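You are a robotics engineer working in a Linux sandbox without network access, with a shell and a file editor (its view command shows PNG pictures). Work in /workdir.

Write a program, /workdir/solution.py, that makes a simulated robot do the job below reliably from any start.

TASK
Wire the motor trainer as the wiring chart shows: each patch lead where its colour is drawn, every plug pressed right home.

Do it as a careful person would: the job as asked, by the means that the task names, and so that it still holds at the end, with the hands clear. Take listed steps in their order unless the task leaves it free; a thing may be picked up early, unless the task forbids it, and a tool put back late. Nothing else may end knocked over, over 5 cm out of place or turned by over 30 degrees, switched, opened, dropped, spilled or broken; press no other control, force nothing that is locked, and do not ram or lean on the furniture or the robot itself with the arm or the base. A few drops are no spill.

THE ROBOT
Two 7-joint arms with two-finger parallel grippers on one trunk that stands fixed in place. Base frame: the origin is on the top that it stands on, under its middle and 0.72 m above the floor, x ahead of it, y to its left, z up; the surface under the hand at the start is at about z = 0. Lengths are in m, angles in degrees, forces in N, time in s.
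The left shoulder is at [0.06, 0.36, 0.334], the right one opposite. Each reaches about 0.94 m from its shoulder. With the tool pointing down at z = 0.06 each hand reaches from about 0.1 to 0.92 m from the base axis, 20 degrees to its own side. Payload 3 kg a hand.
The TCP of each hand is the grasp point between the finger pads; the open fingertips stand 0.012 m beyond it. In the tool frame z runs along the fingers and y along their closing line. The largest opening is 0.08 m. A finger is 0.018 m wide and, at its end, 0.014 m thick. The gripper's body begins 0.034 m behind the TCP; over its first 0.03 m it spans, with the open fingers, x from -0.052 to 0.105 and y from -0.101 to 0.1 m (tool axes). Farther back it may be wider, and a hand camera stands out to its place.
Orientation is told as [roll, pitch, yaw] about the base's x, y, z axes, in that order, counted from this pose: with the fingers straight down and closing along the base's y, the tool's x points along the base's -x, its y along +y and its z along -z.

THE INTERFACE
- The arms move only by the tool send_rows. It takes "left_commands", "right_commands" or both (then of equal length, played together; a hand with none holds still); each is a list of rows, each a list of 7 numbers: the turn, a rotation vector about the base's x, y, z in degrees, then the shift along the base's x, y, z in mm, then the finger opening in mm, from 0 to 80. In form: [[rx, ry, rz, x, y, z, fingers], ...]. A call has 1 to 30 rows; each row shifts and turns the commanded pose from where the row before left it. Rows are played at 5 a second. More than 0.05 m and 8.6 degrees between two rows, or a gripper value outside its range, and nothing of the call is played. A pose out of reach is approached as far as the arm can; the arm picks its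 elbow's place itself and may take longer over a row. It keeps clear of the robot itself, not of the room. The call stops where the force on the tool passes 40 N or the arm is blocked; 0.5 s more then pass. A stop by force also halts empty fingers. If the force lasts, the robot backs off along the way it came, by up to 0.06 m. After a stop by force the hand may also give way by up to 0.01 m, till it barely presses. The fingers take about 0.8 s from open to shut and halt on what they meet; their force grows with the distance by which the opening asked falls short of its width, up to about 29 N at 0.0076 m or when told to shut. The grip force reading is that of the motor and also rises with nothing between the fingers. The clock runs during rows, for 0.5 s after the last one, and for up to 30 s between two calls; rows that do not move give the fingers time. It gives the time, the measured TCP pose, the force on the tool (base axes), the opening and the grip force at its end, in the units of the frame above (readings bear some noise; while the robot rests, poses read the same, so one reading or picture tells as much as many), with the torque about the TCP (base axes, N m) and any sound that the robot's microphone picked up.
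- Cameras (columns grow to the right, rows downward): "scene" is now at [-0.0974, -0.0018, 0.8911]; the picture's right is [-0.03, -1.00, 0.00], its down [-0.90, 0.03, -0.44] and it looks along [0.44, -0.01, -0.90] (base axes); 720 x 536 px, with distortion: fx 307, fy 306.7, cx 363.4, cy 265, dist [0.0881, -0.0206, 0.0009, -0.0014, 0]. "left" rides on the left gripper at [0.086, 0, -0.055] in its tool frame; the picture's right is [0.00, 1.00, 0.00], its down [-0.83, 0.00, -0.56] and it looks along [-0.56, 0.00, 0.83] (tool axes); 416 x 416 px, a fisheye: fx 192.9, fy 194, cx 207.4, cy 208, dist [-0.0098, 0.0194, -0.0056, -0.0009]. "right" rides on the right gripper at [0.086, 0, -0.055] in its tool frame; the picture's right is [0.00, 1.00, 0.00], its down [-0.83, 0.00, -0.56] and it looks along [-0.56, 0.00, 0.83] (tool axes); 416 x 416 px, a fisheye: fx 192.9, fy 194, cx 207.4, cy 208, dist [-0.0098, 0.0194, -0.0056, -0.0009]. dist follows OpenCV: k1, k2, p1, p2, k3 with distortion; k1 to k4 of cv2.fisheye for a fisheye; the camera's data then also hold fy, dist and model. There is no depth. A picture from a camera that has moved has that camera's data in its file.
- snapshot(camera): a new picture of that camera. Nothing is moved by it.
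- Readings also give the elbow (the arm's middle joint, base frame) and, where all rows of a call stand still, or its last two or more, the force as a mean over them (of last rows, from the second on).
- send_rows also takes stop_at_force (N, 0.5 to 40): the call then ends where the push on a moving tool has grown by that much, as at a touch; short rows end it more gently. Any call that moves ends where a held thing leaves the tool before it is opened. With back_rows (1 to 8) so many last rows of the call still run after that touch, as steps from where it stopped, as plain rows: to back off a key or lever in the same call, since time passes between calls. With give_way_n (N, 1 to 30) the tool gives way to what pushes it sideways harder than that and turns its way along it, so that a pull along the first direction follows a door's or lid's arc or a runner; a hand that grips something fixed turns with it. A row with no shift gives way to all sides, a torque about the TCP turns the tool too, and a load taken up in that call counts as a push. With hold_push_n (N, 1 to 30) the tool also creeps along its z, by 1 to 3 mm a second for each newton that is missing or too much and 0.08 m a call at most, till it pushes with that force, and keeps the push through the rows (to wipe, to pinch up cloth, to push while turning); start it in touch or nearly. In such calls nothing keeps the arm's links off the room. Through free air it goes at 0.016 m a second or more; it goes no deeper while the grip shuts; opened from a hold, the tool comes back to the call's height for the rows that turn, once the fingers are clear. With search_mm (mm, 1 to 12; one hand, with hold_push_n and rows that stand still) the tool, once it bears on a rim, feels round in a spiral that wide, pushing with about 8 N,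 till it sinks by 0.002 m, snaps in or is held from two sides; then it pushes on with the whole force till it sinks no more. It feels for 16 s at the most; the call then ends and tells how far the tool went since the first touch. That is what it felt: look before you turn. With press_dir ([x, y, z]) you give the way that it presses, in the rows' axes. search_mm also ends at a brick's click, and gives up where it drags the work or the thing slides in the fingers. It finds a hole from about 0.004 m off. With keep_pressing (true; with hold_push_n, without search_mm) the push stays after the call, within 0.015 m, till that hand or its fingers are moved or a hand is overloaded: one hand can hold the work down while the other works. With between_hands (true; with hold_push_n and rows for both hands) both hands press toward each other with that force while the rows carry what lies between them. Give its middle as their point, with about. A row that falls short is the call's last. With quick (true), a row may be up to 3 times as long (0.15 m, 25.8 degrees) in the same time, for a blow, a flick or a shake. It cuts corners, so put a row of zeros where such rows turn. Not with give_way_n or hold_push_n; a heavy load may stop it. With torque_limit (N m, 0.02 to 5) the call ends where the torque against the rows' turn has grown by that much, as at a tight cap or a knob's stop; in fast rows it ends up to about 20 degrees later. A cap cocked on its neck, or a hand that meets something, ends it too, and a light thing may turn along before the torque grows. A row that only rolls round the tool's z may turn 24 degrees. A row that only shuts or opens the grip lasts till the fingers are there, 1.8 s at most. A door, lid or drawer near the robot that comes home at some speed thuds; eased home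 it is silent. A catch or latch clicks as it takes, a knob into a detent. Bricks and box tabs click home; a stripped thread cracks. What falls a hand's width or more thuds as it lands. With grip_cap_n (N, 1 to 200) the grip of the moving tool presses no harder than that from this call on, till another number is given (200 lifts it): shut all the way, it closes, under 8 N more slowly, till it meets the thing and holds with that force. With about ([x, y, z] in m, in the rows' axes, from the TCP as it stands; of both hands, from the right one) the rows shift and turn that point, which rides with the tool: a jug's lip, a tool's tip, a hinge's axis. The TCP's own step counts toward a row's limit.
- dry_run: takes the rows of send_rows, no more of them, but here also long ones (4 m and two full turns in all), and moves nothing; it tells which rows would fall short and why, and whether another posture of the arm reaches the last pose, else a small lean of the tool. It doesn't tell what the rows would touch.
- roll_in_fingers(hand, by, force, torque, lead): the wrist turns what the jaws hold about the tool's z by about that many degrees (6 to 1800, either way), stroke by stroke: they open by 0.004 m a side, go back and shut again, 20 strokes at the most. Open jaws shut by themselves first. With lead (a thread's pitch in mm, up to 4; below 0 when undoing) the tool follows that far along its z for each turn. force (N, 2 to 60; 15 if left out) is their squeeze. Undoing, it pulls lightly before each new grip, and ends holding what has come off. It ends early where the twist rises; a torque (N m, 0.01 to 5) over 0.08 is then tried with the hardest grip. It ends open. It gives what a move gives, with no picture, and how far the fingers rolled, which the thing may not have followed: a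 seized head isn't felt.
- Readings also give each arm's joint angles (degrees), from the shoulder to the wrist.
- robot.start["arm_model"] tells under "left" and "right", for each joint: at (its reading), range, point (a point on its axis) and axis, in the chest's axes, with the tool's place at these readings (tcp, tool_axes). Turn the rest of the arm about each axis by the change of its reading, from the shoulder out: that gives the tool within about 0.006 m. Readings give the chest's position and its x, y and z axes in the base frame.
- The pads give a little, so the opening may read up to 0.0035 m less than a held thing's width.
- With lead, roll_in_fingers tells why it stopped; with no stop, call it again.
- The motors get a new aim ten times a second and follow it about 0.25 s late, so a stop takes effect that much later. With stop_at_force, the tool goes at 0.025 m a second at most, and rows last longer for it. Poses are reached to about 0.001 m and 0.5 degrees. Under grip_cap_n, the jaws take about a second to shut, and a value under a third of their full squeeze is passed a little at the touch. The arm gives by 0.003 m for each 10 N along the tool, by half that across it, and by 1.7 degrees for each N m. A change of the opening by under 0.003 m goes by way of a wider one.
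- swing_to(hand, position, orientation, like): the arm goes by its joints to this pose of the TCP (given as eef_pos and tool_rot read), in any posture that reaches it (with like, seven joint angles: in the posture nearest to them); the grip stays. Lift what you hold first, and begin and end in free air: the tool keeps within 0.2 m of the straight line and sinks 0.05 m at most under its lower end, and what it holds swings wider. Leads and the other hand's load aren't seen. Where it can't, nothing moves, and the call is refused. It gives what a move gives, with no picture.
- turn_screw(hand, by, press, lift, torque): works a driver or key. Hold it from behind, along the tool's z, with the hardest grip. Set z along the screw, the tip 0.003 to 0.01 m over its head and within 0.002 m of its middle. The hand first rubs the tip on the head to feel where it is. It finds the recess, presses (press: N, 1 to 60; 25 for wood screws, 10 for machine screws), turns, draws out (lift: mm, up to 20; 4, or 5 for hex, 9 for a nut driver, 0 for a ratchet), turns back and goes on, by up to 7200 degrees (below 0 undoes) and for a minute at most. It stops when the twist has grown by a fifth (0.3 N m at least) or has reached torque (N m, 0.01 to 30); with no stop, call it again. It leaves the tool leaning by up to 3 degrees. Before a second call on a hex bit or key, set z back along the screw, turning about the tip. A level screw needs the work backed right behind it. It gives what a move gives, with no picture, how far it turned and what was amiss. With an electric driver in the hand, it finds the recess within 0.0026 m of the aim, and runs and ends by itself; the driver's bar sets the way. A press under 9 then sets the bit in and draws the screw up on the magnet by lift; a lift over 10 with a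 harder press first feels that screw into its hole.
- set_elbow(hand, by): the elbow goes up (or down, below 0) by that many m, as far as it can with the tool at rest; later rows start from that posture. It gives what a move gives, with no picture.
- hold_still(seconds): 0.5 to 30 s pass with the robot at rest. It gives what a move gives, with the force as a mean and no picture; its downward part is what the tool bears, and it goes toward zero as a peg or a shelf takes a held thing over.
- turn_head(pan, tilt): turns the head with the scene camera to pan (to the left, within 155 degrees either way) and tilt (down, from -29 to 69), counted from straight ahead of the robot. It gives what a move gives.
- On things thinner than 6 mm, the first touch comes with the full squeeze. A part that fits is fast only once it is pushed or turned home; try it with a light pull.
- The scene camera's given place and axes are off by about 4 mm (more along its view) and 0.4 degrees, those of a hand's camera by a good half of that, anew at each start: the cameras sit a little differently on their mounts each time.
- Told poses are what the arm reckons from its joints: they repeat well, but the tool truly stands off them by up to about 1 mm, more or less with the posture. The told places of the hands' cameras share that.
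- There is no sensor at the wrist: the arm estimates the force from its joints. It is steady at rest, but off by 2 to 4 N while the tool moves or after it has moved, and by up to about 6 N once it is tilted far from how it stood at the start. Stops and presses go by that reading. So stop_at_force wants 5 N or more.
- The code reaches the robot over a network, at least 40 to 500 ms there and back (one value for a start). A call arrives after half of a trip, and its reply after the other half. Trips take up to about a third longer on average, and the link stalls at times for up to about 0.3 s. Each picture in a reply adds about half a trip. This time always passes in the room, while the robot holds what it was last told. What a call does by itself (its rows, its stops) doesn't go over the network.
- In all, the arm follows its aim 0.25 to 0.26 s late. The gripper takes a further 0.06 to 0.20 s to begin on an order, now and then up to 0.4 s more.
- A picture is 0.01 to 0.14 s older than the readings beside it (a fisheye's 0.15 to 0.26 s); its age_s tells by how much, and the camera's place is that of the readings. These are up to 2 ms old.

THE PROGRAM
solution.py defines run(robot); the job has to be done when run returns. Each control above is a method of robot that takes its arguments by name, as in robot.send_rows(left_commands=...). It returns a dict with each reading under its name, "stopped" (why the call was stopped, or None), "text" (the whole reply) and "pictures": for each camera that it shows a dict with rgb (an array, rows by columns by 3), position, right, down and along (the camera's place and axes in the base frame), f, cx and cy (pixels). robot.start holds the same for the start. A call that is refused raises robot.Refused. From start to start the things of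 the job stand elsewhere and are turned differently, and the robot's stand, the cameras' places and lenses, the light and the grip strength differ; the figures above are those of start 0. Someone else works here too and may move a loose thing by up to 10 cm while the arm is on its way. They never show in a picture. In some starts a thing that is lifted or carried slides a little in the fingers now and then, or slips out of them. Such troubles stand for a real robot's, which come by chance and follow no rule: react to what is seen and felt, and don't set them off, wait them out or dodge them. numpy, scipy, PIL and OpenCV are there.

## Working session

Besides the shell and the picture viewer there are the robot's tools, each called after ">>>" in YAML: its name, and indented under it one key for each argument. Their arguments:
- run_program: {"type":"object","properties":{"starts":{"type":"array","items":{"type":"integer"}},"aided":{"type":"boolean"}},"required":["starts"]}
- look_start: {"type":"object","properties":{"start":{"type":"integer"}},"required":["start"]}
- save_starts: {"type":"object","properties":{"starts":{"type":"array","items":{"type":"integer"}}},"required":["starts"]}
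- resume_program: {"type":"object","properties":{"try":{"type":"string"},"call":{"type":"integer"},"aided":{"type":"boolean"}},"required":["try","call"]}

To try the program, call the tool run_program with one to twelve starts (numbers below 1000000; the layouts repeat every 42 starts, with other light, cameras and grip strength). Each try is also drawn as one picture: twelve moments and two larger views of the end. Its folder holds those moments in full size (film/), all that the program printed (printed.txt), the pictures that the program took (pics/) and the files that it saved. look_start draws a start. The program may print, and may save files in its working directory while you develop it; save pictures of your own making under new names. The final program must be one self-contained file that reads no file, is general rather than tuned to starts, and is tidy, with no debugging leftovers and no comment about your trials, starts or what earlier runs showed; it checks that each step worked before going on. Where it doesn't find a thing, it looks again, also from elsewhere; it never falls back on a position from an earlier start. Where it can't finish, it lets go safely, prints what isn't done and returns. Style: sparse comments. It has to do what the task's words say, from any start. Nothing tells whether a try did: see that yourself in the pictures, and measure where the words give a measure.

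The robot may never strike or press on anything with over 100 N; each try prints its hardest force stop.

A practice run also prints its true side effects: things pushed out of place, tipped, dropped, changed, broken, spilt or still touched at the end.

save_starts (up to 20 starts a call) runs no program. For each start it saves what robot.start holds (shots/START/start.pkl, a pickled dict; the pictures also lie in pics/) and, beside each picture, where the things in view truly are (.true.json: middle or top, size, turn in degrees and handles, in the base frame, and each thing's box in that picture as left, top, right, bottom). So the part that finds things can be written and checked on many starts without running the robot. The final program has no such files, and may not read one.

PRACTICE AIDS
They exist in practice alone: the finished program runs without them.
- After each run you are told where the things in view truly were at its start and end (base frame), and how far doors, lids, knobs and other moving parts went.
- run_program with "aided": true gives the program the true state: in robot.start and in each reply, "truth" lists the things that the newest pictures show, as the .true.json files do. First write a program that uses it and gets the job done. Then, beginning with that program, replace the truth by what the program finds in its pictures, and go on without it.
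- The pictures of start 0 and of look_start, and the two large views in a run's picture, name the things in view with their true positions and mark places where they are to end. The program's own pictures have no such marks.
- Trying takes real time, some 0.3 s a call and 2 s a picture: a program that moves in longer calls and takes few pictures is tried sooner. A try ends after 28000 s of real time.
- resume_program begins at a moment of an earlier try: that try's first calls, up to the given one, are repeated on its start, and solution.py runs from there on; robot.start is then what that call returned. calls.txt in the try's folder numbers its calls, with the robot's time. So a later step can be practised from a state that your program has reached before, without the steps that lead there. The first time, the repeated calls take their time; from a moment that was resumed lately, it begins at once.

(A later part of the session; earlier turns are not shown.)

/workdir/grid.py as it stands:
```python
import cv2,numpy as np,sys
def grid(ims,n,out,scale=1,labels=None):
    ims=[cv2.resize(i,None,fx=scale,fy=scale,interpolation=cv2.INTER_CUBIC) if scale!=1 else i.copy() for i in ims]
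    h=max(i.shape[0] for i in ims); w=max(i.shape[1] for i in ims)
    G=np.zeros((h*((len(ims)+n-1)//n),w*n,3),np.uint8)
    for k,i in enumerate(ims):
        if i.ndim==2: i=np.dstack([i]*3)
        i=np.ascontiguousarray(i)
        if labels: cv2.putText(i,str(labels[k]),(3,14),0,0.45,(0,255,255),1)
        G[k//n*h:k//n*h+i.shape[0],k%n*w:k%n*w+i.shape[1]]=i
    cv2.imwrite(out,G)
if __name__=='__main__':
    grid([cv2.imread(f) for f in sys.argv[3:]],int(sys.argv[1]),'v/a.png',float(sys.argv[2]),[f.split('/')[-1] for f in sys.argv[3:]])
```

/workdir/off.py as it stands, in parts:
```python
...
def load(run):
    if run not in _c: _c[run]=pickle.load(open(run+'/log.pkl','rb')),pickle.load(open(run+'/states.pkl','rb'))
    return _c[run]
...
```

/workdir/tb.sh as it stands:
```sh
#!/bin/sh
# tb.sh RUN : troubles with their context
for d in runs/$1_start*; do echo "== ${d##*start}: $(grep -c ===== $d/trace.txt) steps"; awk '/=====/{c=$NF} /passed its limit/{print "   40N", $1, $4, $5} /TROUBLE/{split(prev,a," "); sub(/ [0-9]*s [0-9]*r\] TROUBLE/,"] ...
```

```bash
cd /workdir; cat > t45.py <<'E'
import pickle,glob,sys,cv2,numpy as np
from grid import grid
for kind,fn in (('drag','v/a.png'),('recover','v/b.png')):
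    ims=[];lb=[]
    for d in sorted(glob.glob('runs/'+sys.argv[1]+'_*')):
        L=pickle.load(open(d+'/log.pkl','rb'))
        for i,(t,c,r) in enumerate(L):
            if t.endswith('put_down>let_go') and kind in t and i+1<len(L):
                for k in (0,1):
                    ims.append(cv2.resize(L[i+k][2]['pictures'][c]['rgb'][40:360,48:368,::-1],(208,208),interpolation=cv2.INTER_AREA)); lb.append(f"{d[14:]} {r['n']}" if k==0 else '')
    print(kind,len(ims)//2); grid(ims,8,fn,1,lb)
E
python3 t45.py 042; sh tb.sh 042 20 | grep -v test
```

```text
drag 17
recover 25
== 0: 10 steps
red [153] the red plug was missed < FIRST>drag_by_cord>pick>grip
blue [345] the blue lead cannot be taken anywhere < snap
red [400] the fingers met something beside the red plug < FIRST>drag_by_cord>pick>line
== 1: 10 steps
blue [65] the left arm did not get where it was sent < FIRST>drag_by_cord>put_down>travel><genexpr>
== 2: 10 steps
blue [53] the blue lead cannot be taken anywhere < snap
red [130] the fingers met something beside the red plug < FIRST>drag_by_cord>pick>line
blue [298] the fingers met something beside the blue plug < FIRST>drag_by_cord>pick>line
   40N [411 FIRST>pick>line l
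== 35: 10 steps
green [223] the green plug is not where it was < snap
blue [351] the blue plug was missed < FIRST>drag_by_cord>pick>grip
== 37: 10 steps
green [61] the fingers met something beside the green plug < FIRST>drag_by_cord>pick>line
green [336] the green lead cannot be taken anywhere < snap
red [399] the fingers met something beside the red plug < FIRST>drag_by_cord>pick>line
== 4: 10 steps
blue [61] the blue plug was missed < FIRST>drag_by_cord>pick>grip
red [144] the red plug was missed < FIRST>drag_by_cord>pick>grip
```

View /workdir/v/a.png

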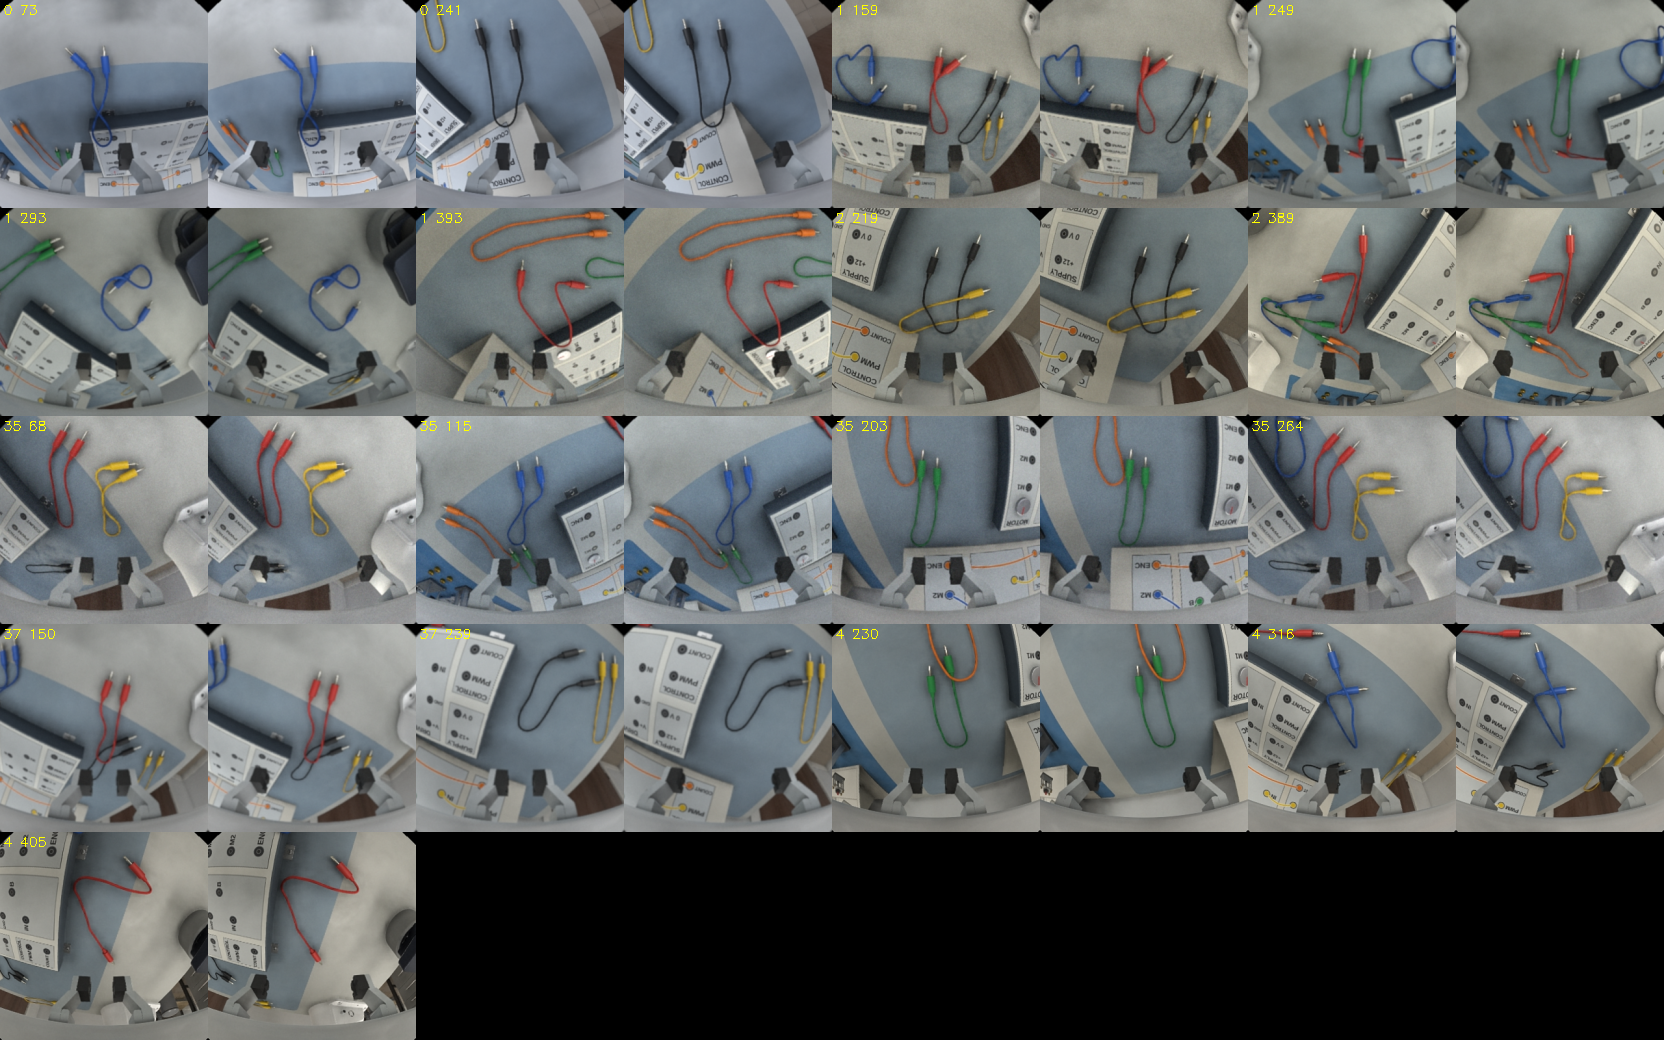

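View /workdir/v/b.png

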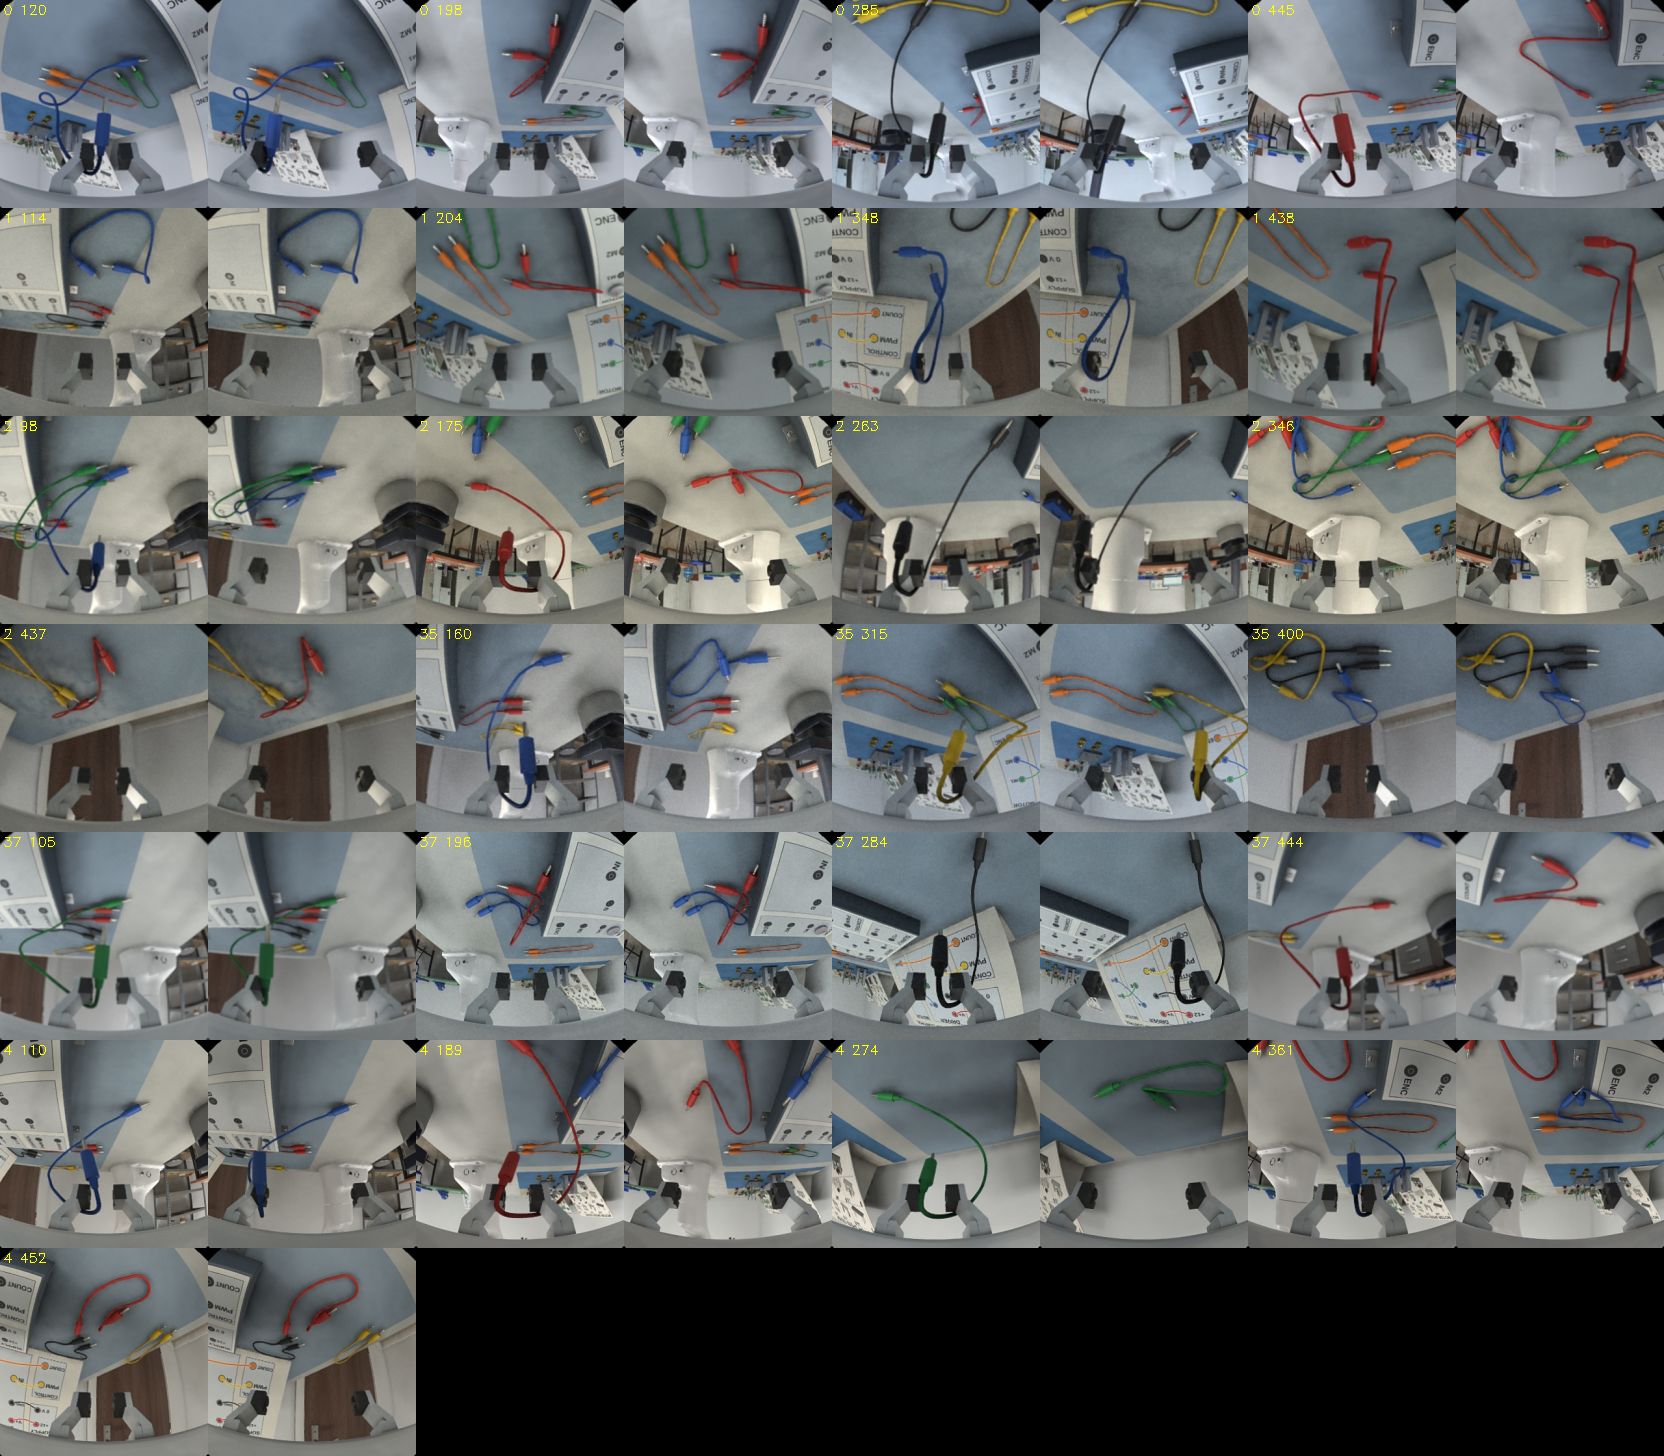

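```bash
cd /workdir && ls && wc -l src/*.py dev.py && cat build.sh final.sh && tail -40 solution.py
```

```text
__pycache__
base.py
build.sh
cal.py
ch.py
col.py
dev.py
e.py
e1.py
e2.py
e3.py
e4.py
e5.py
e6.py
e7.py
e8.py
e9.py
ed.py
fin.py
final.sh
final_copy.py
grid.py
k1.py
k2.py
kin.py
lg.py
lib0.py
mont.py
off.py
p1.py
p2.py
pics
runs
shots
sn.py
solution.py
spy_hook.py
spy_unhook.py
src
src_v16
src_v21
src_v25
src_v26
src_v27
src_v28
src_v29
src_v30
src_v31
start0
t1.py
t10.py
t11.py
t12.py
t13.py
t14.py
t15.py
t16.py
t17.py
t18.py
t19.py
t2.py
t20.py
t21.py
t22.py
t23.py
t24.py
t3.py
t30.py
t31.py
t4.py
t40.py
t41.py
t42.py
t43.py
t44.py
t45.py
t5.py
t6.py
t7.py
t8.py
t9.py
tb.sh
tr.sh
tri.py
v
   256 src/a_core.py
   480 src/b_vision.py
   284 src/c_motion.py
   922 src/d_task.py
   119 dev.py
  2061 total
#!/bin/sh
# build.sh [run call]
cd /workdir; cat src/a_core.py src/b_vision.py src/c_motion.py src/d_task.py dev.py > solution.py
if [ -n "$1" ]; then python3 -c "
import pickle,base64,sys
s=pickle.load(open('$1/states.pkl','rb'))[$2]
print('RESUME =',repr(($2,base64.b64encode(s).decode())))" >> solution.py; fi
python3 -m py_compile solution.py
#!/bin/sh
cd /workdir; cat src/a_core.py src/b_vision.py src/c_motion.py src/d_task.py | grep -v '^ *note(' > solution.py
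python3 -m py_compile solution.py; cp solution.py final_copy.py; wc -l solution.py; grep -c "note(" solution.py
    except Stop: pass
    except Exception:
        import traceback; spy.note(traceback.format_exc()); print(traceback.format_exc()[-300:])
    spy.save()

SHAKE = False
_inspect = Job.inspect
def _insp(self):
    global SHAKE
    r = _inspect(self)
    if SHAKE and len(self.room.filled) == 12:
        SHAKE = False; return set(self.room.filled)
    return r
Job.inspect = _insp
_shed = Job.shed
def shed_(self, hand):
    _shed(self, hand); self.settle(hand); self.look(hand)
Job.shed = shed_
def FIRST(job):
    job.study()
    cols = sorted(COLOURS, key=job.urgency)[:3]
    for k in range(10):
        colour = cols[k // 2 % 3]
        note('=====', colour)
        try:
            plugs = job.locate(colour)
            if k % 2 == 0:
                job.loose[colour] = []
                job.search = lambda *a: []
                try: job.drag_by_cord(colour)
                finally: del job.search
            else:
                gs = [g for g in (job.plan_grasp(colour, p, HANDS) for p in plugs) if g]
                if not gs: continue
                g = job.aim_at(colour, min(gs, key=lambda g: g.cost), False)
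                job.pick(colour, g, job.hanging(colour))
                job.hand_over(colour, g.hand)
                raise Trouble('test')
        except Trouble:
            job.recover(colour)
```

```bash
cd /workdir && cat src/a_core.py && cat src/c_motion.py
```

```text
"""Wires the motor trainer as its chart shows.

The plugs lie flat and have to go in upright: one hand picks a plug up by its
pin, the other takes it over by the body and presses it into its socket.
"""
from collections import Counter, namedtuple
from contextlib import suppress
from itertools import product

import cv2
import numpy as np
from scipy.optimize import least_squares, linear_sum_assignment
from scipy.spatial.transform import Rotation

X, Y, Z = np.eye(3)
DOWN = np.diag([-1.0, 1.0, -1.0])
EYE = np.array([0.086, 0, -0.055])
HANDS = ("left", "right")
OTHER = {"left": "right", "right": "left"}

# The trainer's face, measured from its middle (x away from the robot, y to the left).
SOCKETS = {
    "+12": (0.0601, 0.0780), "0 V": (0.0221, 0.0779), "PWM": (-0.0360, 0.0777),
    "COUNT": (-0.0739, 0.0776), "V+": (0.0603, 0.0220), "GND": (0.0163, 0.0218),
    "IN": (-0.0357, 0.0216), "A": (0.0384, -0.0221), "B": (-0.0095, -0.0222),
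    "M1": (0.0167, -0.0841), "M2": (-0.0272, -0.0843), "ENC": (-0.0712, -0.0845),
}
NAMES = list(SOCKETS)
LAYOUT = np.array(list(SOCKETS.values()))
SOCKET_TOP, RING_TOP = 0.035, 0.0365
TRAINER_HALF = np.array([0.098, 0.129, 0.035])
ROTOR = np.array([0.050, -0.092])

# The chart repeats the face, enlarged, on a leaning board.
CHART_LEAN, CHART_SCALE, CHART_MIDDLE, CHART_HEIGHT, CHART_WIDTH = 30.0, 1.4, 0.139, 0.303, 0.424

# Hue and saturation of the leads' colours, with the trainer's face taken as white.
HUES = {"red": (0, 0.66), "orange": (22, 0.68), "yellow": (47, 0.64), "green": (137, 0.52), "blue": (-137, 0.58)}
COLOURS = [*HUES, "black"]

# A plug, measured from the front face of its body.
PIN, BODY, CONE, RADIUS = 0.017, 0.028, 0.008, 0.0055
PIN_FELT, CORD = 0.016, 0.27


class Trouble(Exception):
    """A step did not work out."""


def unit(v):
    v = np.asarray(v, float)
    return v / (np.linalg.norm(v, axis=-1, keepdims=True) + 1e-12)


def norm(v):
    return np.linalg.norm(v, axis=-1)


def turn(axis, degrees):
    return Rotation.from_rotvec(unit(axis) * np.radians(degrees)).as_matrix()


def frame(z, x):
    z = unit(z)
    x = unit(x - z * (x @ z))
    return np.array([x, np.cross(z, x), z]).T


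def from_rpy(angles):
    return Rotation.from_euler("xyz", angles, degrees=True).as_matrix() @ DOWN


def angle_between(A, B):
    trace = np.einsum("...ij,...ij->...", A, B)
    return np.degrees(np.arccos(np.clip((trace - 1) / 2, -1, 1)))


def heading(degrees):
    return turn(Z, degrees) @ X


def box_distance(P, low, high):
    d = np.maximum(np.asarray(low) - P, P - np.asarray(high))
    return norm(np.maximum(d, 0)) + np.minimum(d.max(-1), 0)


def post_distance(P, xy, top):
    return np.hypot(norm(P[..., :2] - xy), np.maximum(P[..., 2] - top, 0))


def hand_spheres(gap):
    """Spheres (x, y, z, radius) that fill the gripper, in the tool frame."""
    s = [(x, y, -0.047, 0.013) for x in (-0.008, 0.008) for y in np.linspace(-0.088, 0.088, 11)]
    s += [(0, y, -0.075, 0.031) for y in np.linspace(-0.072, 0.072, 5)]
    s += [(-0.038, y, z, 0.015) for y in (-0.008, 0.008) for z in (-0.053, -0.078)]
    s += [(*EYE, 0.021), (0.06, 0, -0.085, 0.014)]
    s += [(0, 0, -0.13, 0.047), (0, 0.055, -0.135, 0.027), (0, -0.055, -0.135, 0.027)]
    for side in (-1, 1):
        s += [(x, side * (gap / 2 + 0.017), -0.026, 0.009) for x in (-0.003, 0.003)]
        s += [(x, side * (gap / 2 + 0.011), -0.011, 0.007) for x in (-0.003, 0.003)]
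        s += [(x, side * (gap / 2 + y), z, 0.004)
              for x in (-0.005, 0.005) for y in (0.004, 0.010) for z in (0.0, 0.008)]
    return np.array(s)


class Arm:
    """Kinematics of one arm, for many postures at once."""

    def __init__(self, start, hand):
        model = start["arm_model"][hand]
        chest = np.array(start["chest position"])
        axes = np.array(start["chest axes"])
        self.q0 = np.radians(model["at"])
        self.limits = np.radians(model["range"])
        self.mid = self.limits.mean(1)
        self.half = self.limits[:, 1] - self.mid
        self.points = np.array(model["point"]) @ axes + chest
        self.axes = unit(np.array(model["axis"]) @ axes)
        self.tcp = np.array(model["tcp"]) @ axes + chest
        self.tool = (np.array(model["tool_axes"]) @ axes).T
        self.cross = np.array([np.cross(np.eye(3), a) for a in self.axes])
        self.inward = -np.sign(self.points[0, 1])
        self.seeds = np.radians([[q1, q2, q3, 140, q5, 40, 0]
                                 for q1, q2, q3 in ((25, 10, 20), (-25, 35, 75))
                                 for q5 in (-70, 10, 100)])

    def fk(self, Q):
        n = len(Q)
        R, t = np.tile(np.eye(3), (n, 1, 1)), np.zeros((n, 3))
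        points, axes = np.empty((n, 7, 3)), np.empty((n, 7, 3))
        for i, K in enumerate(self.cross):
            points[:, i] = R @ self.points[i] + t
            axes[:, i] = R @ self.axes[i]
            d = (Q[:, i] - self.q0[i])[:, None, None]
            R = R @ (np.eye(3) + np.sin(d) * K + (1 - np.cos(d)) * (K @ K))
            t = points[:, i] - R @ self.points[i]
        return R @ self.tcp + t, R @ self.tool, points, axes

    def ik(self, p, R, Q, steps=24, relax=True):
        """Postures for poses (p, R) from seeds Q, and their margin to the joint limits in degrees."""
        Q = np.array(Q, float)
        for step in range(steps):
            tcp, tool, points, axes = self.fk(Q)
            z = tool[:, :, 2]
            error = np.hstack([p - tcp, 0.3 * (R[:, :, 2] - z)])
            J = np.concatenate([np.cross(axes, tcp[:, None] - points),
                                0.3 * np.cross(axes, z[:, None])], 2)[:, :6]
            drift = np.zeros((len(Q), 6))
            if relax and step < steps - 5:
                u = ((Q - self.mid) / self.half)[:, :6]
                drift = -0.8 * u ** 7 - 0.25 * u * [1, 0.3, 1, 0, 0.3, 0]
            rest = error - np.einsum("nij,ni->nj", J, drift)
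            G = np.swapaxes(J, 1, 2) @ J + 1e-4 * np.eye(6)
            dq = drift + (J @ np.linalg.solve(G, rest[..., None]))[..., 0]
            dq *= np.minimum(1, 0.4 / (np.abs(dq).max(1, keepdims=True) + 1e-9))
            Q[:, :6] = np.clip(Q[:, :6] + dq, *self.limits[:6].T)
        tcp, tool, _, axes = self.fk(Q)
        have, want = tool[:, :, 0], R[:, :, 0]
        roll = np.arctan2((np.cross(have, want) * axes[:, 6]).sum(1), (have * want).sum(1))
        Q[:, 6] = (Q[:, 6] + roll - self.mid[6] + np.pi) % (2 * np.pi) - np.pi + self.mid[6]
        margin = np.degrees((self.half - np.abs(Q - self.mid)).min(1))
        missed = norm(p - tcp) + 0.3 * norm(R[:, :, 2] - tool[:, :, 2]) > 0.002
        return Q, np.where(missed, -90.0, margin)

    def spheres(self, Q, gap):
        """Centres and radii of spheres round the gripper and then round the links."""
        tcp, tool, points, axes = self.fk(Q)
        hand = hand_spheres(gap)
        shoulder, elbow, wrist = points[:, 1], points[:, 3], points[:, 5]
        upper, z = unit(points[:, 2] - shoulder), tool[:, :, 2]
        fore = axes[:, 4] * np.sign(((wrist - elbow) * axes[:, 4]).sum(1))[:, None]
        a, b, c = (self.inward * axes[:, i] for i in (1, 3, 5))
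        links = [(tcp - 0.18 * z, 0.05), (tcp - 0.24 * z, 0.047), (wrist, 0.055), (wrist + 0.075 * c, 0.054),
                 (wrist - 0.08 * fore + 0.08 * c, 0.04), (wrist - 0.16 * fore + 0.05 * c, 0.05),
                 (wrist - 0.24 * fore, 0.06), (wrist - 0.31 * fore, 0.06), (elbow + 0.055 * b, 0.068),
                 (elbow - 0.05 * b, 0.06), (shoulder + 0.19 * upper, 0.065), (shoulder + 0.1 * upper, 0.067),
                 (shoulder + 0.082 * a + 0.01 * Z, 0.068), (shoulder - 0.07 * a, 0.065)]
        centres = np.concatenate([tcp[:, None] + hand[:, :3] @ np.swapaxes(tool, 1, 2),
                                  np.stack([centre for centre, _ in links], 1)], 1)
        return centres, np.r_[hand[:, 3], [radius for _, radius in links]]

    def awkwardness(self, Q):
        tcp, _, points, axes = self.fk(Q)
        J = np.concatenate([np.cross(axes, tcp[:, None] - points), 0.3 * axes], 2)
        weakest = np.sqrt(np.abs(np.linalg.eigvalsh(np.swapaxes(J, 1, 2) @ J)[:, 0]))
        margin = np.degrees(self.half - np.abs(Q - self.mid))
        tight = (np.maximum(1 - margin / [30, 30, 30, 18, 30, 35, 25], 0) ** 2).sum(1)
        twisted = np.maximum(np.abs(Q[:, 2]) - 0.5, 0)
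        return 2 * tight + np.maximum(1 - weakest / 0.05, 0) * 2 + np.maximum(0.55 - points[:, 3, 2], 0) * 5 + twisted


N_HAND = len(hand_spheres(0))
FINGERS = np.arange(N_HAND) >= N_HAND - 24
MARKS = [0, 10, 31]


class Room:
    """What stands in the arms' way."""

    def __init__(self, bases):
        self.bases = bases
        self.trainer = None
        self.chart = None
        self.filled = {}

    def on_trainer(self, xy, z=SOCKET_TOP):
        xy = np.asarray(xy, float)
        flat = np.concatenate([xy, np.zeros_like(xy[..., :1])], -1)
        return flat @ turn(Z, self.trainer[2]).T + [*self.trainer[:2], z]

    def socket(self, name):
        return self.on_trainer(SOCKETS[name])

    def in_trainer_frame(self, P):
        return (P - [*self.trainer[:2], 0]) @ turn(Z, self.trainer[2])

    def trainer_distance(self, P):
        return box_distance(self.in_trainer_frame(P), -TRAINER_HALF, TRAINER_HALF)

    def on_bench(self, P):
        """Whether these points lie well inside the part of the bench that belongs to the job."""
        x, y, _ = self.in_trainer_frame(P).T
        return (P[:, 0] > 0.12).all() and (x < 0.185).all() and (np.abs(y + 0.02) < 0.4).all()

    def chart_frame(self):
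        """The middle of the chart's foot, and its axes: up the face, to the left, out of the face."""
        return np.array([*self.chart[:2], 0]), turn(Z, self.chart[2]) @ turn(Y, CHART_LEAN - 90)

    def chart_distance(self, P):
        foot, axes = self.chart_frame()
        half = CHART_WIDTH / 2
        return box_distance((P - foot) @ axes, (-0.01, -half, -0.2), (CHART_HEIGHT, half, 0))

    def reserve(self, P):
        """Distance from what needs a wider berth: the chart, and the zones that the robot keeps round its bases."""
        zones = [post_distance(P, base[:2], 0.13) - 0.108 for base in self.bases]
        return np.min(zones + ([] if self.chart is None else [self.chart_distance(P) - 0.008]), 0)

    def distance(self, P, skip=None):
        """Distance from the wall, the next workplace, the robot's column and bases, and the work itself."""
        bench = P - (0.33, 0.1, 0) if self.trainer is None else self.in_trainer_frame(P)
        d = np.minimum(0.355 - bench[..., 0], box_distance(bench, (-0.215, -2, -1), (1, -0.47, 0.17)))
        d = np.minimum(d, box_distance(bench, (0.135, -2, -1), (1, -0.47, 0.32)))
        d = np.minimum(d, box_distance(P, (-0.06, -0.04, 0), (0.062, 0.04, 0.16)))
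        d = np.minimum(d, box_distance(P, (-0.15, -0.035, 0), (0.03, 0.035, 1.0)))
        for base in self.bases:
            d = np.minimum(d, post_distance(P, base[:2], 0.26) - 0.072)
        if self.chart is not None:
            d = np.minimum(d, self.chart_distance(P))
        if self.trainer is not None:
            d = np.minimum(d, self.trainer_distance(P))
            d = np.minimum(d, post_distance(P, self.on_trainer(ROTOR)[:2], 0.042) - 0.018)
            for name in self.filled:
                if name != skip:
                    d = np.minimum(d, post_distance(P, self.socket(name)[:2], SOCKET_TOP + 0.032) - RADIUS)
        return d


class Mover:
    """Plans and plays the arms' moves and keeps the latest readings."""

    def __init__(self, robot):
        self.robot = robot
        self.now = robot.start
        self.arms = {h: Arm(robot.start, h) for h in HANDS}
        self.room = Room([arm.points[0] for arm in self.arms.values()])
        self.opening = {h: min(self.gap(h), 0.079) for h in HANDS}
        self.aim = {h: self.pose(h) for h in HANDS}
        self.barred = {h: [] for h in HANDS}
        self.routes = {}
        self.jolted = False
        self.rng = np.random.default_rng(0)

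    def pose(self, hand):
        return np.array(self.now[hand + "_eef_pos"]), from_rpy(self.now[hand + "_tool_rot"])

    def joints(self, hand):
        return np.radians(self.now[hand + "_joint angles"])

    def gap(self, hand):
        return self.now[hand + "_finger_gap"]

    def force(self, hand):
        return np.array(self.now.get(hand + "_mean force", self.now[hand + "_ft_force"]))

    def take_in(self, reply):
        self.now = reply
        self.listen(reply)

    def listen(self, reply):
        self.jolted |= any("heard" in line and "pop" in line for line in reply["text"].splitlines())

    def clearance(self, hand, Q, gap=None, other=None, meeting=False, skip=None):
        """Free space round the arm at postures Q. The fingers count with 1 cm more than they have."""
        gap = self.opening[hand] if gap is None else gap
        P, r = self.arms[hand].spheres(Q, gap)
        d = np.minimum(self.room.distance(P[:, :-2], skip), P[:, :-2, 2]) - r[:-2]
        d[:, :N_HAND] += 0.01 * FINGERS
        d[:, N_HAND:] -= 0.008
        d = np.minimum(d, self.room.reserve(P[:, :-2]) - r[:-2])
        own = norm(P[:, :N_HAND + 2, None] - P[:, None, -4:]) - r[:N_HAND + 2, None] - r[-4:] - 0.008
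        free = np.minimum(d.min(1), own.min((1, 2)))
        for marks in self.barred[hand]:
            free = np.where(norm(P[:, MARKS] - marks).max(1) < 0.018, np.minimum(free, 0), free)
        if other is False:
            return free
        other = self.joints(OTHER[hand]) if other is None else other
        P2, r2 = self.arms[OTHER[hand]].spheres(np.atleast_2d(other), self.opening[OTHER[hand]])
        square = (P * P).sum(2)[:, :, None] + (P2 * P2).sum(2)[:, None] - 2 * P @ np.swapaxes(P2, 1, 2)
        between = np.sqrt(np.abs(square)) - r[:, None] - r2 - 0.016
        if meeting:
            between[:, :N_HAND, :N_HAND] = 1
        return np.minimum(free, between.min((1, 2)))

    def postures(self, hand, poses, near=None, **around):
        """The best posture for each pose, with its cost (infinite where there is none)."""
        arm = self.arms[hand]
        near = self.joints(hand) if near is None else near
        seeds = np.vstack([near, arm.seeds])
        n, k = len(poses), len(seeds)
        p = np.repeat([pose[0] for pose in poses], k, 0)
        R = np.repeat([pose[1] for pose in poses], k, 0)
        Q, margin = arm.ik(p, R, np.tile(seeds, (n, 1)))
        cost = np.full(n * k, np.inf)
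        ok = np.flatnonzero((margin > 3) & (np.abs(Q[:, 2]) < 1.7))
        if len(ok):
            free = self.clearance(hand, Q[ok], **around)
            ease = arm.awkwardness(Q[ok]) + 0.15 * norm(Q[ok] - near) + np.maximum(0.02 - free, 0) * 60
            cost[ok] = np.where(free > 0.003, ease, np.inf)
        best = cost.reshape(n, k).argmin(1) + k * np.arange(n)
        return Q[best], cost[best]

    def follow(self, hand, q, p, R):
        """The posture that a short straight move from q to (p, R) ends in, or None."""
        Q, margin = self.arms[hand].ik(p[None], R[None], q[None], steps=10, relax=False)
        return Q[0] if margin[0] > 2 and np.abs(Q[0] - q).max() < 1.3 else None

    def trace(self, hand, q, poses):
        """The postures that straight moves from q lead to, pose after pose, or None."""
        path = [q]
        for pose in poses:
            path.append(self.follow(hand, path[-1], *pose))
            if path[-1] is None:
                return None

    def lead_in(self, hand, poses, end, **around):
        """A posture at the first pose from which straight moves lead freely to about `end`, or None."""
        (q,), (cost,) = self.postures(hand, poses[:1], end, **around)
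        path = self.trace(hand, q, poses[1:]) if np.isfinite(cost) else None
        if path is not None and norm(path[-1] - end) < 2 and self.clearance(hand, path, **around).min() > 0.003:
            return q
        return None

    def way_is_free(self, hand, by, angle=0, axis=Z):
        """Whether the arm can make a straight move and a turn about a tool axis without coming too near to things."""
        p, R = self.aim[hand]
        poses = [(p + t * by, R @ turn(axis, t * angle)) for t in (0.25, 0.5, 0.75, 1)]
        path = self.trace(hand, self.joints(hand), poses)
        if path is None:
            return False
        free = self.clearance(hand, path)
        return free.min() > min(free[0] - 0.002, 0.008)

    def rise(self, hand, height, gently=False):
        """Goes up to a height, or as near to it as the arm can. A cramped arm stretches out on the way."""
        p = self.aim[hand][0]
        outward = unit(unit((p - self.arms[hand].points[1]) * [1, 1, 0]) + X)
        for up, out in product(np.arange(height - p[2], 0.005, -0.04), (0, 0.25, 0.5)):
            by = up * (Z + out * outward)
            if self.way_is_free(hand, by):
                return self.ease(hand, by) if gently else self.shift(hand, by, step=0.03)

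    def route(self, hand, goal, floor=0.0, anchor=None, reach=CORD, **around):
        """Postures to swing through, keeping the TCP over `floor` and within `reach` of `anchor`."""
        arm, start = self.arms[hand], self.joints(hand)
        t = np.linspace(0, 1, 13)[:, None]
        fade = np.clip(1 - 3 * t[:, 0], 0, 1)
        lack = 0.015 - np.minimum(self.clearance(hand, np.array([start, goal]), **around) - 0.004, 0.015)
        ends = arm.fk(np.array([start, goal]))[0]
        low = np.minimum(ends[:, 2] - 0.005, floor)
        far = None if anchor is None else np.maximum(norm(ends - anchor) + 0.003, reach).max()

        def passable(A, B, first=False, last=False):
            A, B = np.broadcast_arrays(np.atleast_2d(A), np.atleast_2d(B))
            Q = A[:, None] * (1 - t) + B[:, None] * t
            tcp = arm.fk(Q.reshape(-1, 7))[0].reshape(len(A), len(t), 3)
            straight = tcp[:, :1] * (1 - t) + tcp[:, -1:] * t
            lowest = np.minimum(low[0] if first else floor, low[1] if last else floor)
            ok = tcp[..., 2].min(1) >= np.maximum(lowest, straight[..., 2].min(1) - 0.04)
            ok &= norm(tcp - straight).max(1) < 0.17
            if self.room.filled:
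                funnels = ends[:, 2] - 0.005 + np.maximum(norm((tcp[:, :, None] - ends)[..., :2]) - 0.04, 0)
                among_cords = tcp[..., 2] < np.minimum(funnels.min(2), max(floor, 0.115))
                ok &= ~(among_cords & (self.room.trainer_distance(tcp * [1, 1, 0]) < 0.08)).any(1)
            if far is not None:
                ok &= norm(tcp - anchor).max(1) <= far
            if ok.any():
                free = self.clearance(hand, Q[ok].reshape(-1, 7), **around).reshape(-1, len(t))
                ok[ok] = (free >= 0.015 - first * fade * lack[0] - last * fade[::-1] * lack[1]).all(1)
            return ok

        key = (hand, *np.round(np.r_[start, goal], 1))
        for vias in ([], self.routes.get(key, [])):
            if all(passable(a, b, a is start, b is goal)[0] for a, b in zip([start, *vias], [*vias, goal])):
                return [*vias, goal]
        for spread, bow in ((0.04, 0), (0.08, 0), (0.12, 0), (0.06, 1), (0.04, 0), (0.16, 0), (0.12, 0.6), (0.2, 0)):
            share = np.clip(self.rng.uniform(-0.15, 1.15, (70, 1)), 0, 1)
            Q = start * (1 - share) + goal * share
            p = (1 - bow) * (ends[0] * (1 - share) + ends[1] * share) + bow * arm.fk(Q)[0]
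            p = p + self.rng.normal(size=p.shape) * spread * 0.6 + Z * spread * (1 if far is None else 0.3)
            p[::2, 2] = np.maximum(p[::2, 2], floor + 0.025)
            vias, margin = arm.ik(p, arm.fk(Q)[1], Q, steps=12, relax=False)
            vias = vias[margin > 5]
            if not len(vias):
                continue
            A, B = vias[passable(start, vias, first=True)], vias[passable(vias, goal, last=True)]
            hop = norm(A[:, None] - B)
            length = norm(A - start)[:, None] + hop + (hop > 0) + norm(B - goal)
            i, j = np.unravel_index(np.argsort(length, None)[:60], length.shape)
            for k in np.flatnonzero(passable(A[i], B[j]))[:1] if len(i) else ():
                self.routes[key] = [A[i[k]]] if hop[i[k], j[k]] == 0 else [A[i[k]], B[j[k]]]
                return [*self.routes[key], goal]
        return None

    def hop(self, hand, q, anyhow=False):
        """Swings to a posture. Where the robot declines, rows lead there if they can. Tells whether it went."""
        start = self.joints(hand)
        poses = list(zip(*self.arms[hand].fk(start + np.linspace(0.2, 1, 5)[:, None] * (q - start))[:2]))
        p, R = poses[-1]
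        angles = Rotation.from_matrix(R @ DOWN).as_euler("xyz", degrees=True)
        try:
            self.take_in(self.robot.swing_to(hand=hand, position=p.tolist(), orientation=angles.tolist(),
                                             like=np.degrees(q).tolist()))
        except self.robot.Refused:
            path = self.trace(hand, start, poses)
            if not anyhow and (path is None or np.abs(path[-1] - q).max() > 0.65):
                return False
            for pose in poses:
                self.line(hand, *pose)
        self.aim[hand] = (p, R)
        self.check_arrival(hand)
        return True

    def travel(self, hand, goal, **limits):
        """Goes to a posture along a free route, planning anew where the arm strays. Tells whether it got there."""
        for _ in range(3):
            path = self.route(hand, goal, **limits)
            if path is None:
                break
            if all(self.hop(hand, q) and (q is goal or norm(self.joints(hand) - q) < 0.5) for q in path):
                return True
            self.routes.clear()
        return False

    def swing(self, hand, goal, **limits):
        if not (self.travel(hand, goal, **limits) or self.travel(hand, goal, **limits)):
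            raise Trouble(f"no free way for the {hand} arm")

    def check_arrival(self, hand, slack=0.006):
        """A pose that the arm did not reach is kept out of later plans."""
        (p, R), (aim_p, aim_R) = self.pose(hand), self.aim[hand]
        if self.now["stopped"] or norm(p - aim_p) > slack or angle_between(R, aim_R) > 3:
            self.aim[hand] = (p, R)
            self.jolted |= bool(self.now["stopped"])
            self.barred[hand].append(aim_p + hand_spheres(0)[MARKS, :3] @ aim_R.T)
            raise Trouble(f"the {hand} arm did not get where it was sent")

    def send(self, hand, rows, **options):
        rows = [[float(v) for v in row] for row in rows]
        try:
            self.take_in(self.robot.send_rows(**{hand + "_commands": rows}, **options))
        except self.robot.Refused as refusal:
            raise Trouble(str(refusal))
        self.opening[hand] = rows[-1][6] / 1000
        return self.now["stopped"]

    def play(self, hand, poses, gap, step, rest=0, **options):
        """Moves straight from pose to pose without stopping at them."""
        rows, gap = [], 1000 * (self.opening[hand] if gap is None else gap)
        for (p0, R0), (p, R) in zip([self.aim[hand], *poses], poses):
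            spin = Rotation.from_matrix(R @ R0.T).as_rotvec(degrees=True)
            n = int(np.ceil(max(norm(p - p0) / step, norm(spin) / 7, 1)))
            rows += [[*spin / n, *(p - p0) * 1000 / n, gap]] * n
        rows += [[0] * 6 + [gap]] * rest
        for i in range(0, len(rows), 30):
            if self.send(hand, rows[i:i + 30], **options):
                break
        self.aim[hand] = poses[-1]

    def line(self, hand, p, R=None, gap=None, step=0.025, **options):
        """Moves straight. With a force stop among the options, tells whether it touched."""
        p0, R = self.aim[hand][0], self.aim[hand][1] if R is None else R
        self.play(hand, [(p, R)], gap, step, **options)
        if "stop_at_force" in options and self.now["stopped"]:
            way = unit(p - p0)
            self.aim[hand] = (p0 + way * ((self.pose(hand)[0] - p0) @ way), R)
            return True
        self.check_arrival(hand, 0.012 if "stop_at_force" in options else 0.006)
        return False

    def through(self, hand, poses, step):
        self.play(hand, poses, None, step)
        self.check_arrival(hand)

    def shift(self, hand, by, **options):
        return self.line(hand, self.aim[hand][0] + by, **options)

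    def ease(self, hand, by):
        """Draws an empty hand away slowly. A cord that holds it back is given slack and twisted off the finger."""
        (start, R), calm, twisted = self.aim[hand], self.force(hand), 0
        for twist in (0, 70, -70, 140, -140, None):
            stopped = self.line(hand, start + by, stop_at_force=9)
            if not stopped and min(norm(self.force(hand)), norm(self.force(hand) - calm)) < 7.5:
                return
            self.jolted |= twist is None or norm(self.force(hand) - calm) > 9
            slack = max((self.pose(hand)[0] - start) @ unit(by) - 0.025, 0)
            self.play(hand, [(start + slack * unit(by), self.aim[hand][1])], None, 0.01, stop_at_force=20)
            if twist and self.way_is_free(hand, 0 * Z, twist - twisted):
                poses = [(self.aim[hand][0], R @ turn(Z, angle)) for angle in np.linspace(twisted, twist, 4)[1:]]
                self.play(hand, poses, None, 0.01)
                twisted = twist
            self.aim[hand] = self.pose(hand)
        raise Trouble(f"something holds the {hand} hand back")

    def shed(self, hand):
        """Tips the open hand to either side, so that a cord which hangs over a finger slides off."""
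        p, R = self.aim[hand]
        self.grip(hand, 0.079)
        for side in (1, -1):
            tilt = next((side * tilt for tilt in (60, 45, 30) if self.way_is_free(hand, 0 * Z, side * tilt, X)), 0)
            self.line(hand, p, R @ turn(X, tilt), rest=3)
            self.line(hand, p, R)

    def settle(self, hand):
        self.send(hand, [[0] * 6 + [1000 * self.opening[hand]]])

    def grip(self, hand, gap, **options):
        self.send(hand, [[0] * 6 + [1000 * gap]] * 2, **options)
        return self.gap(hand)
```

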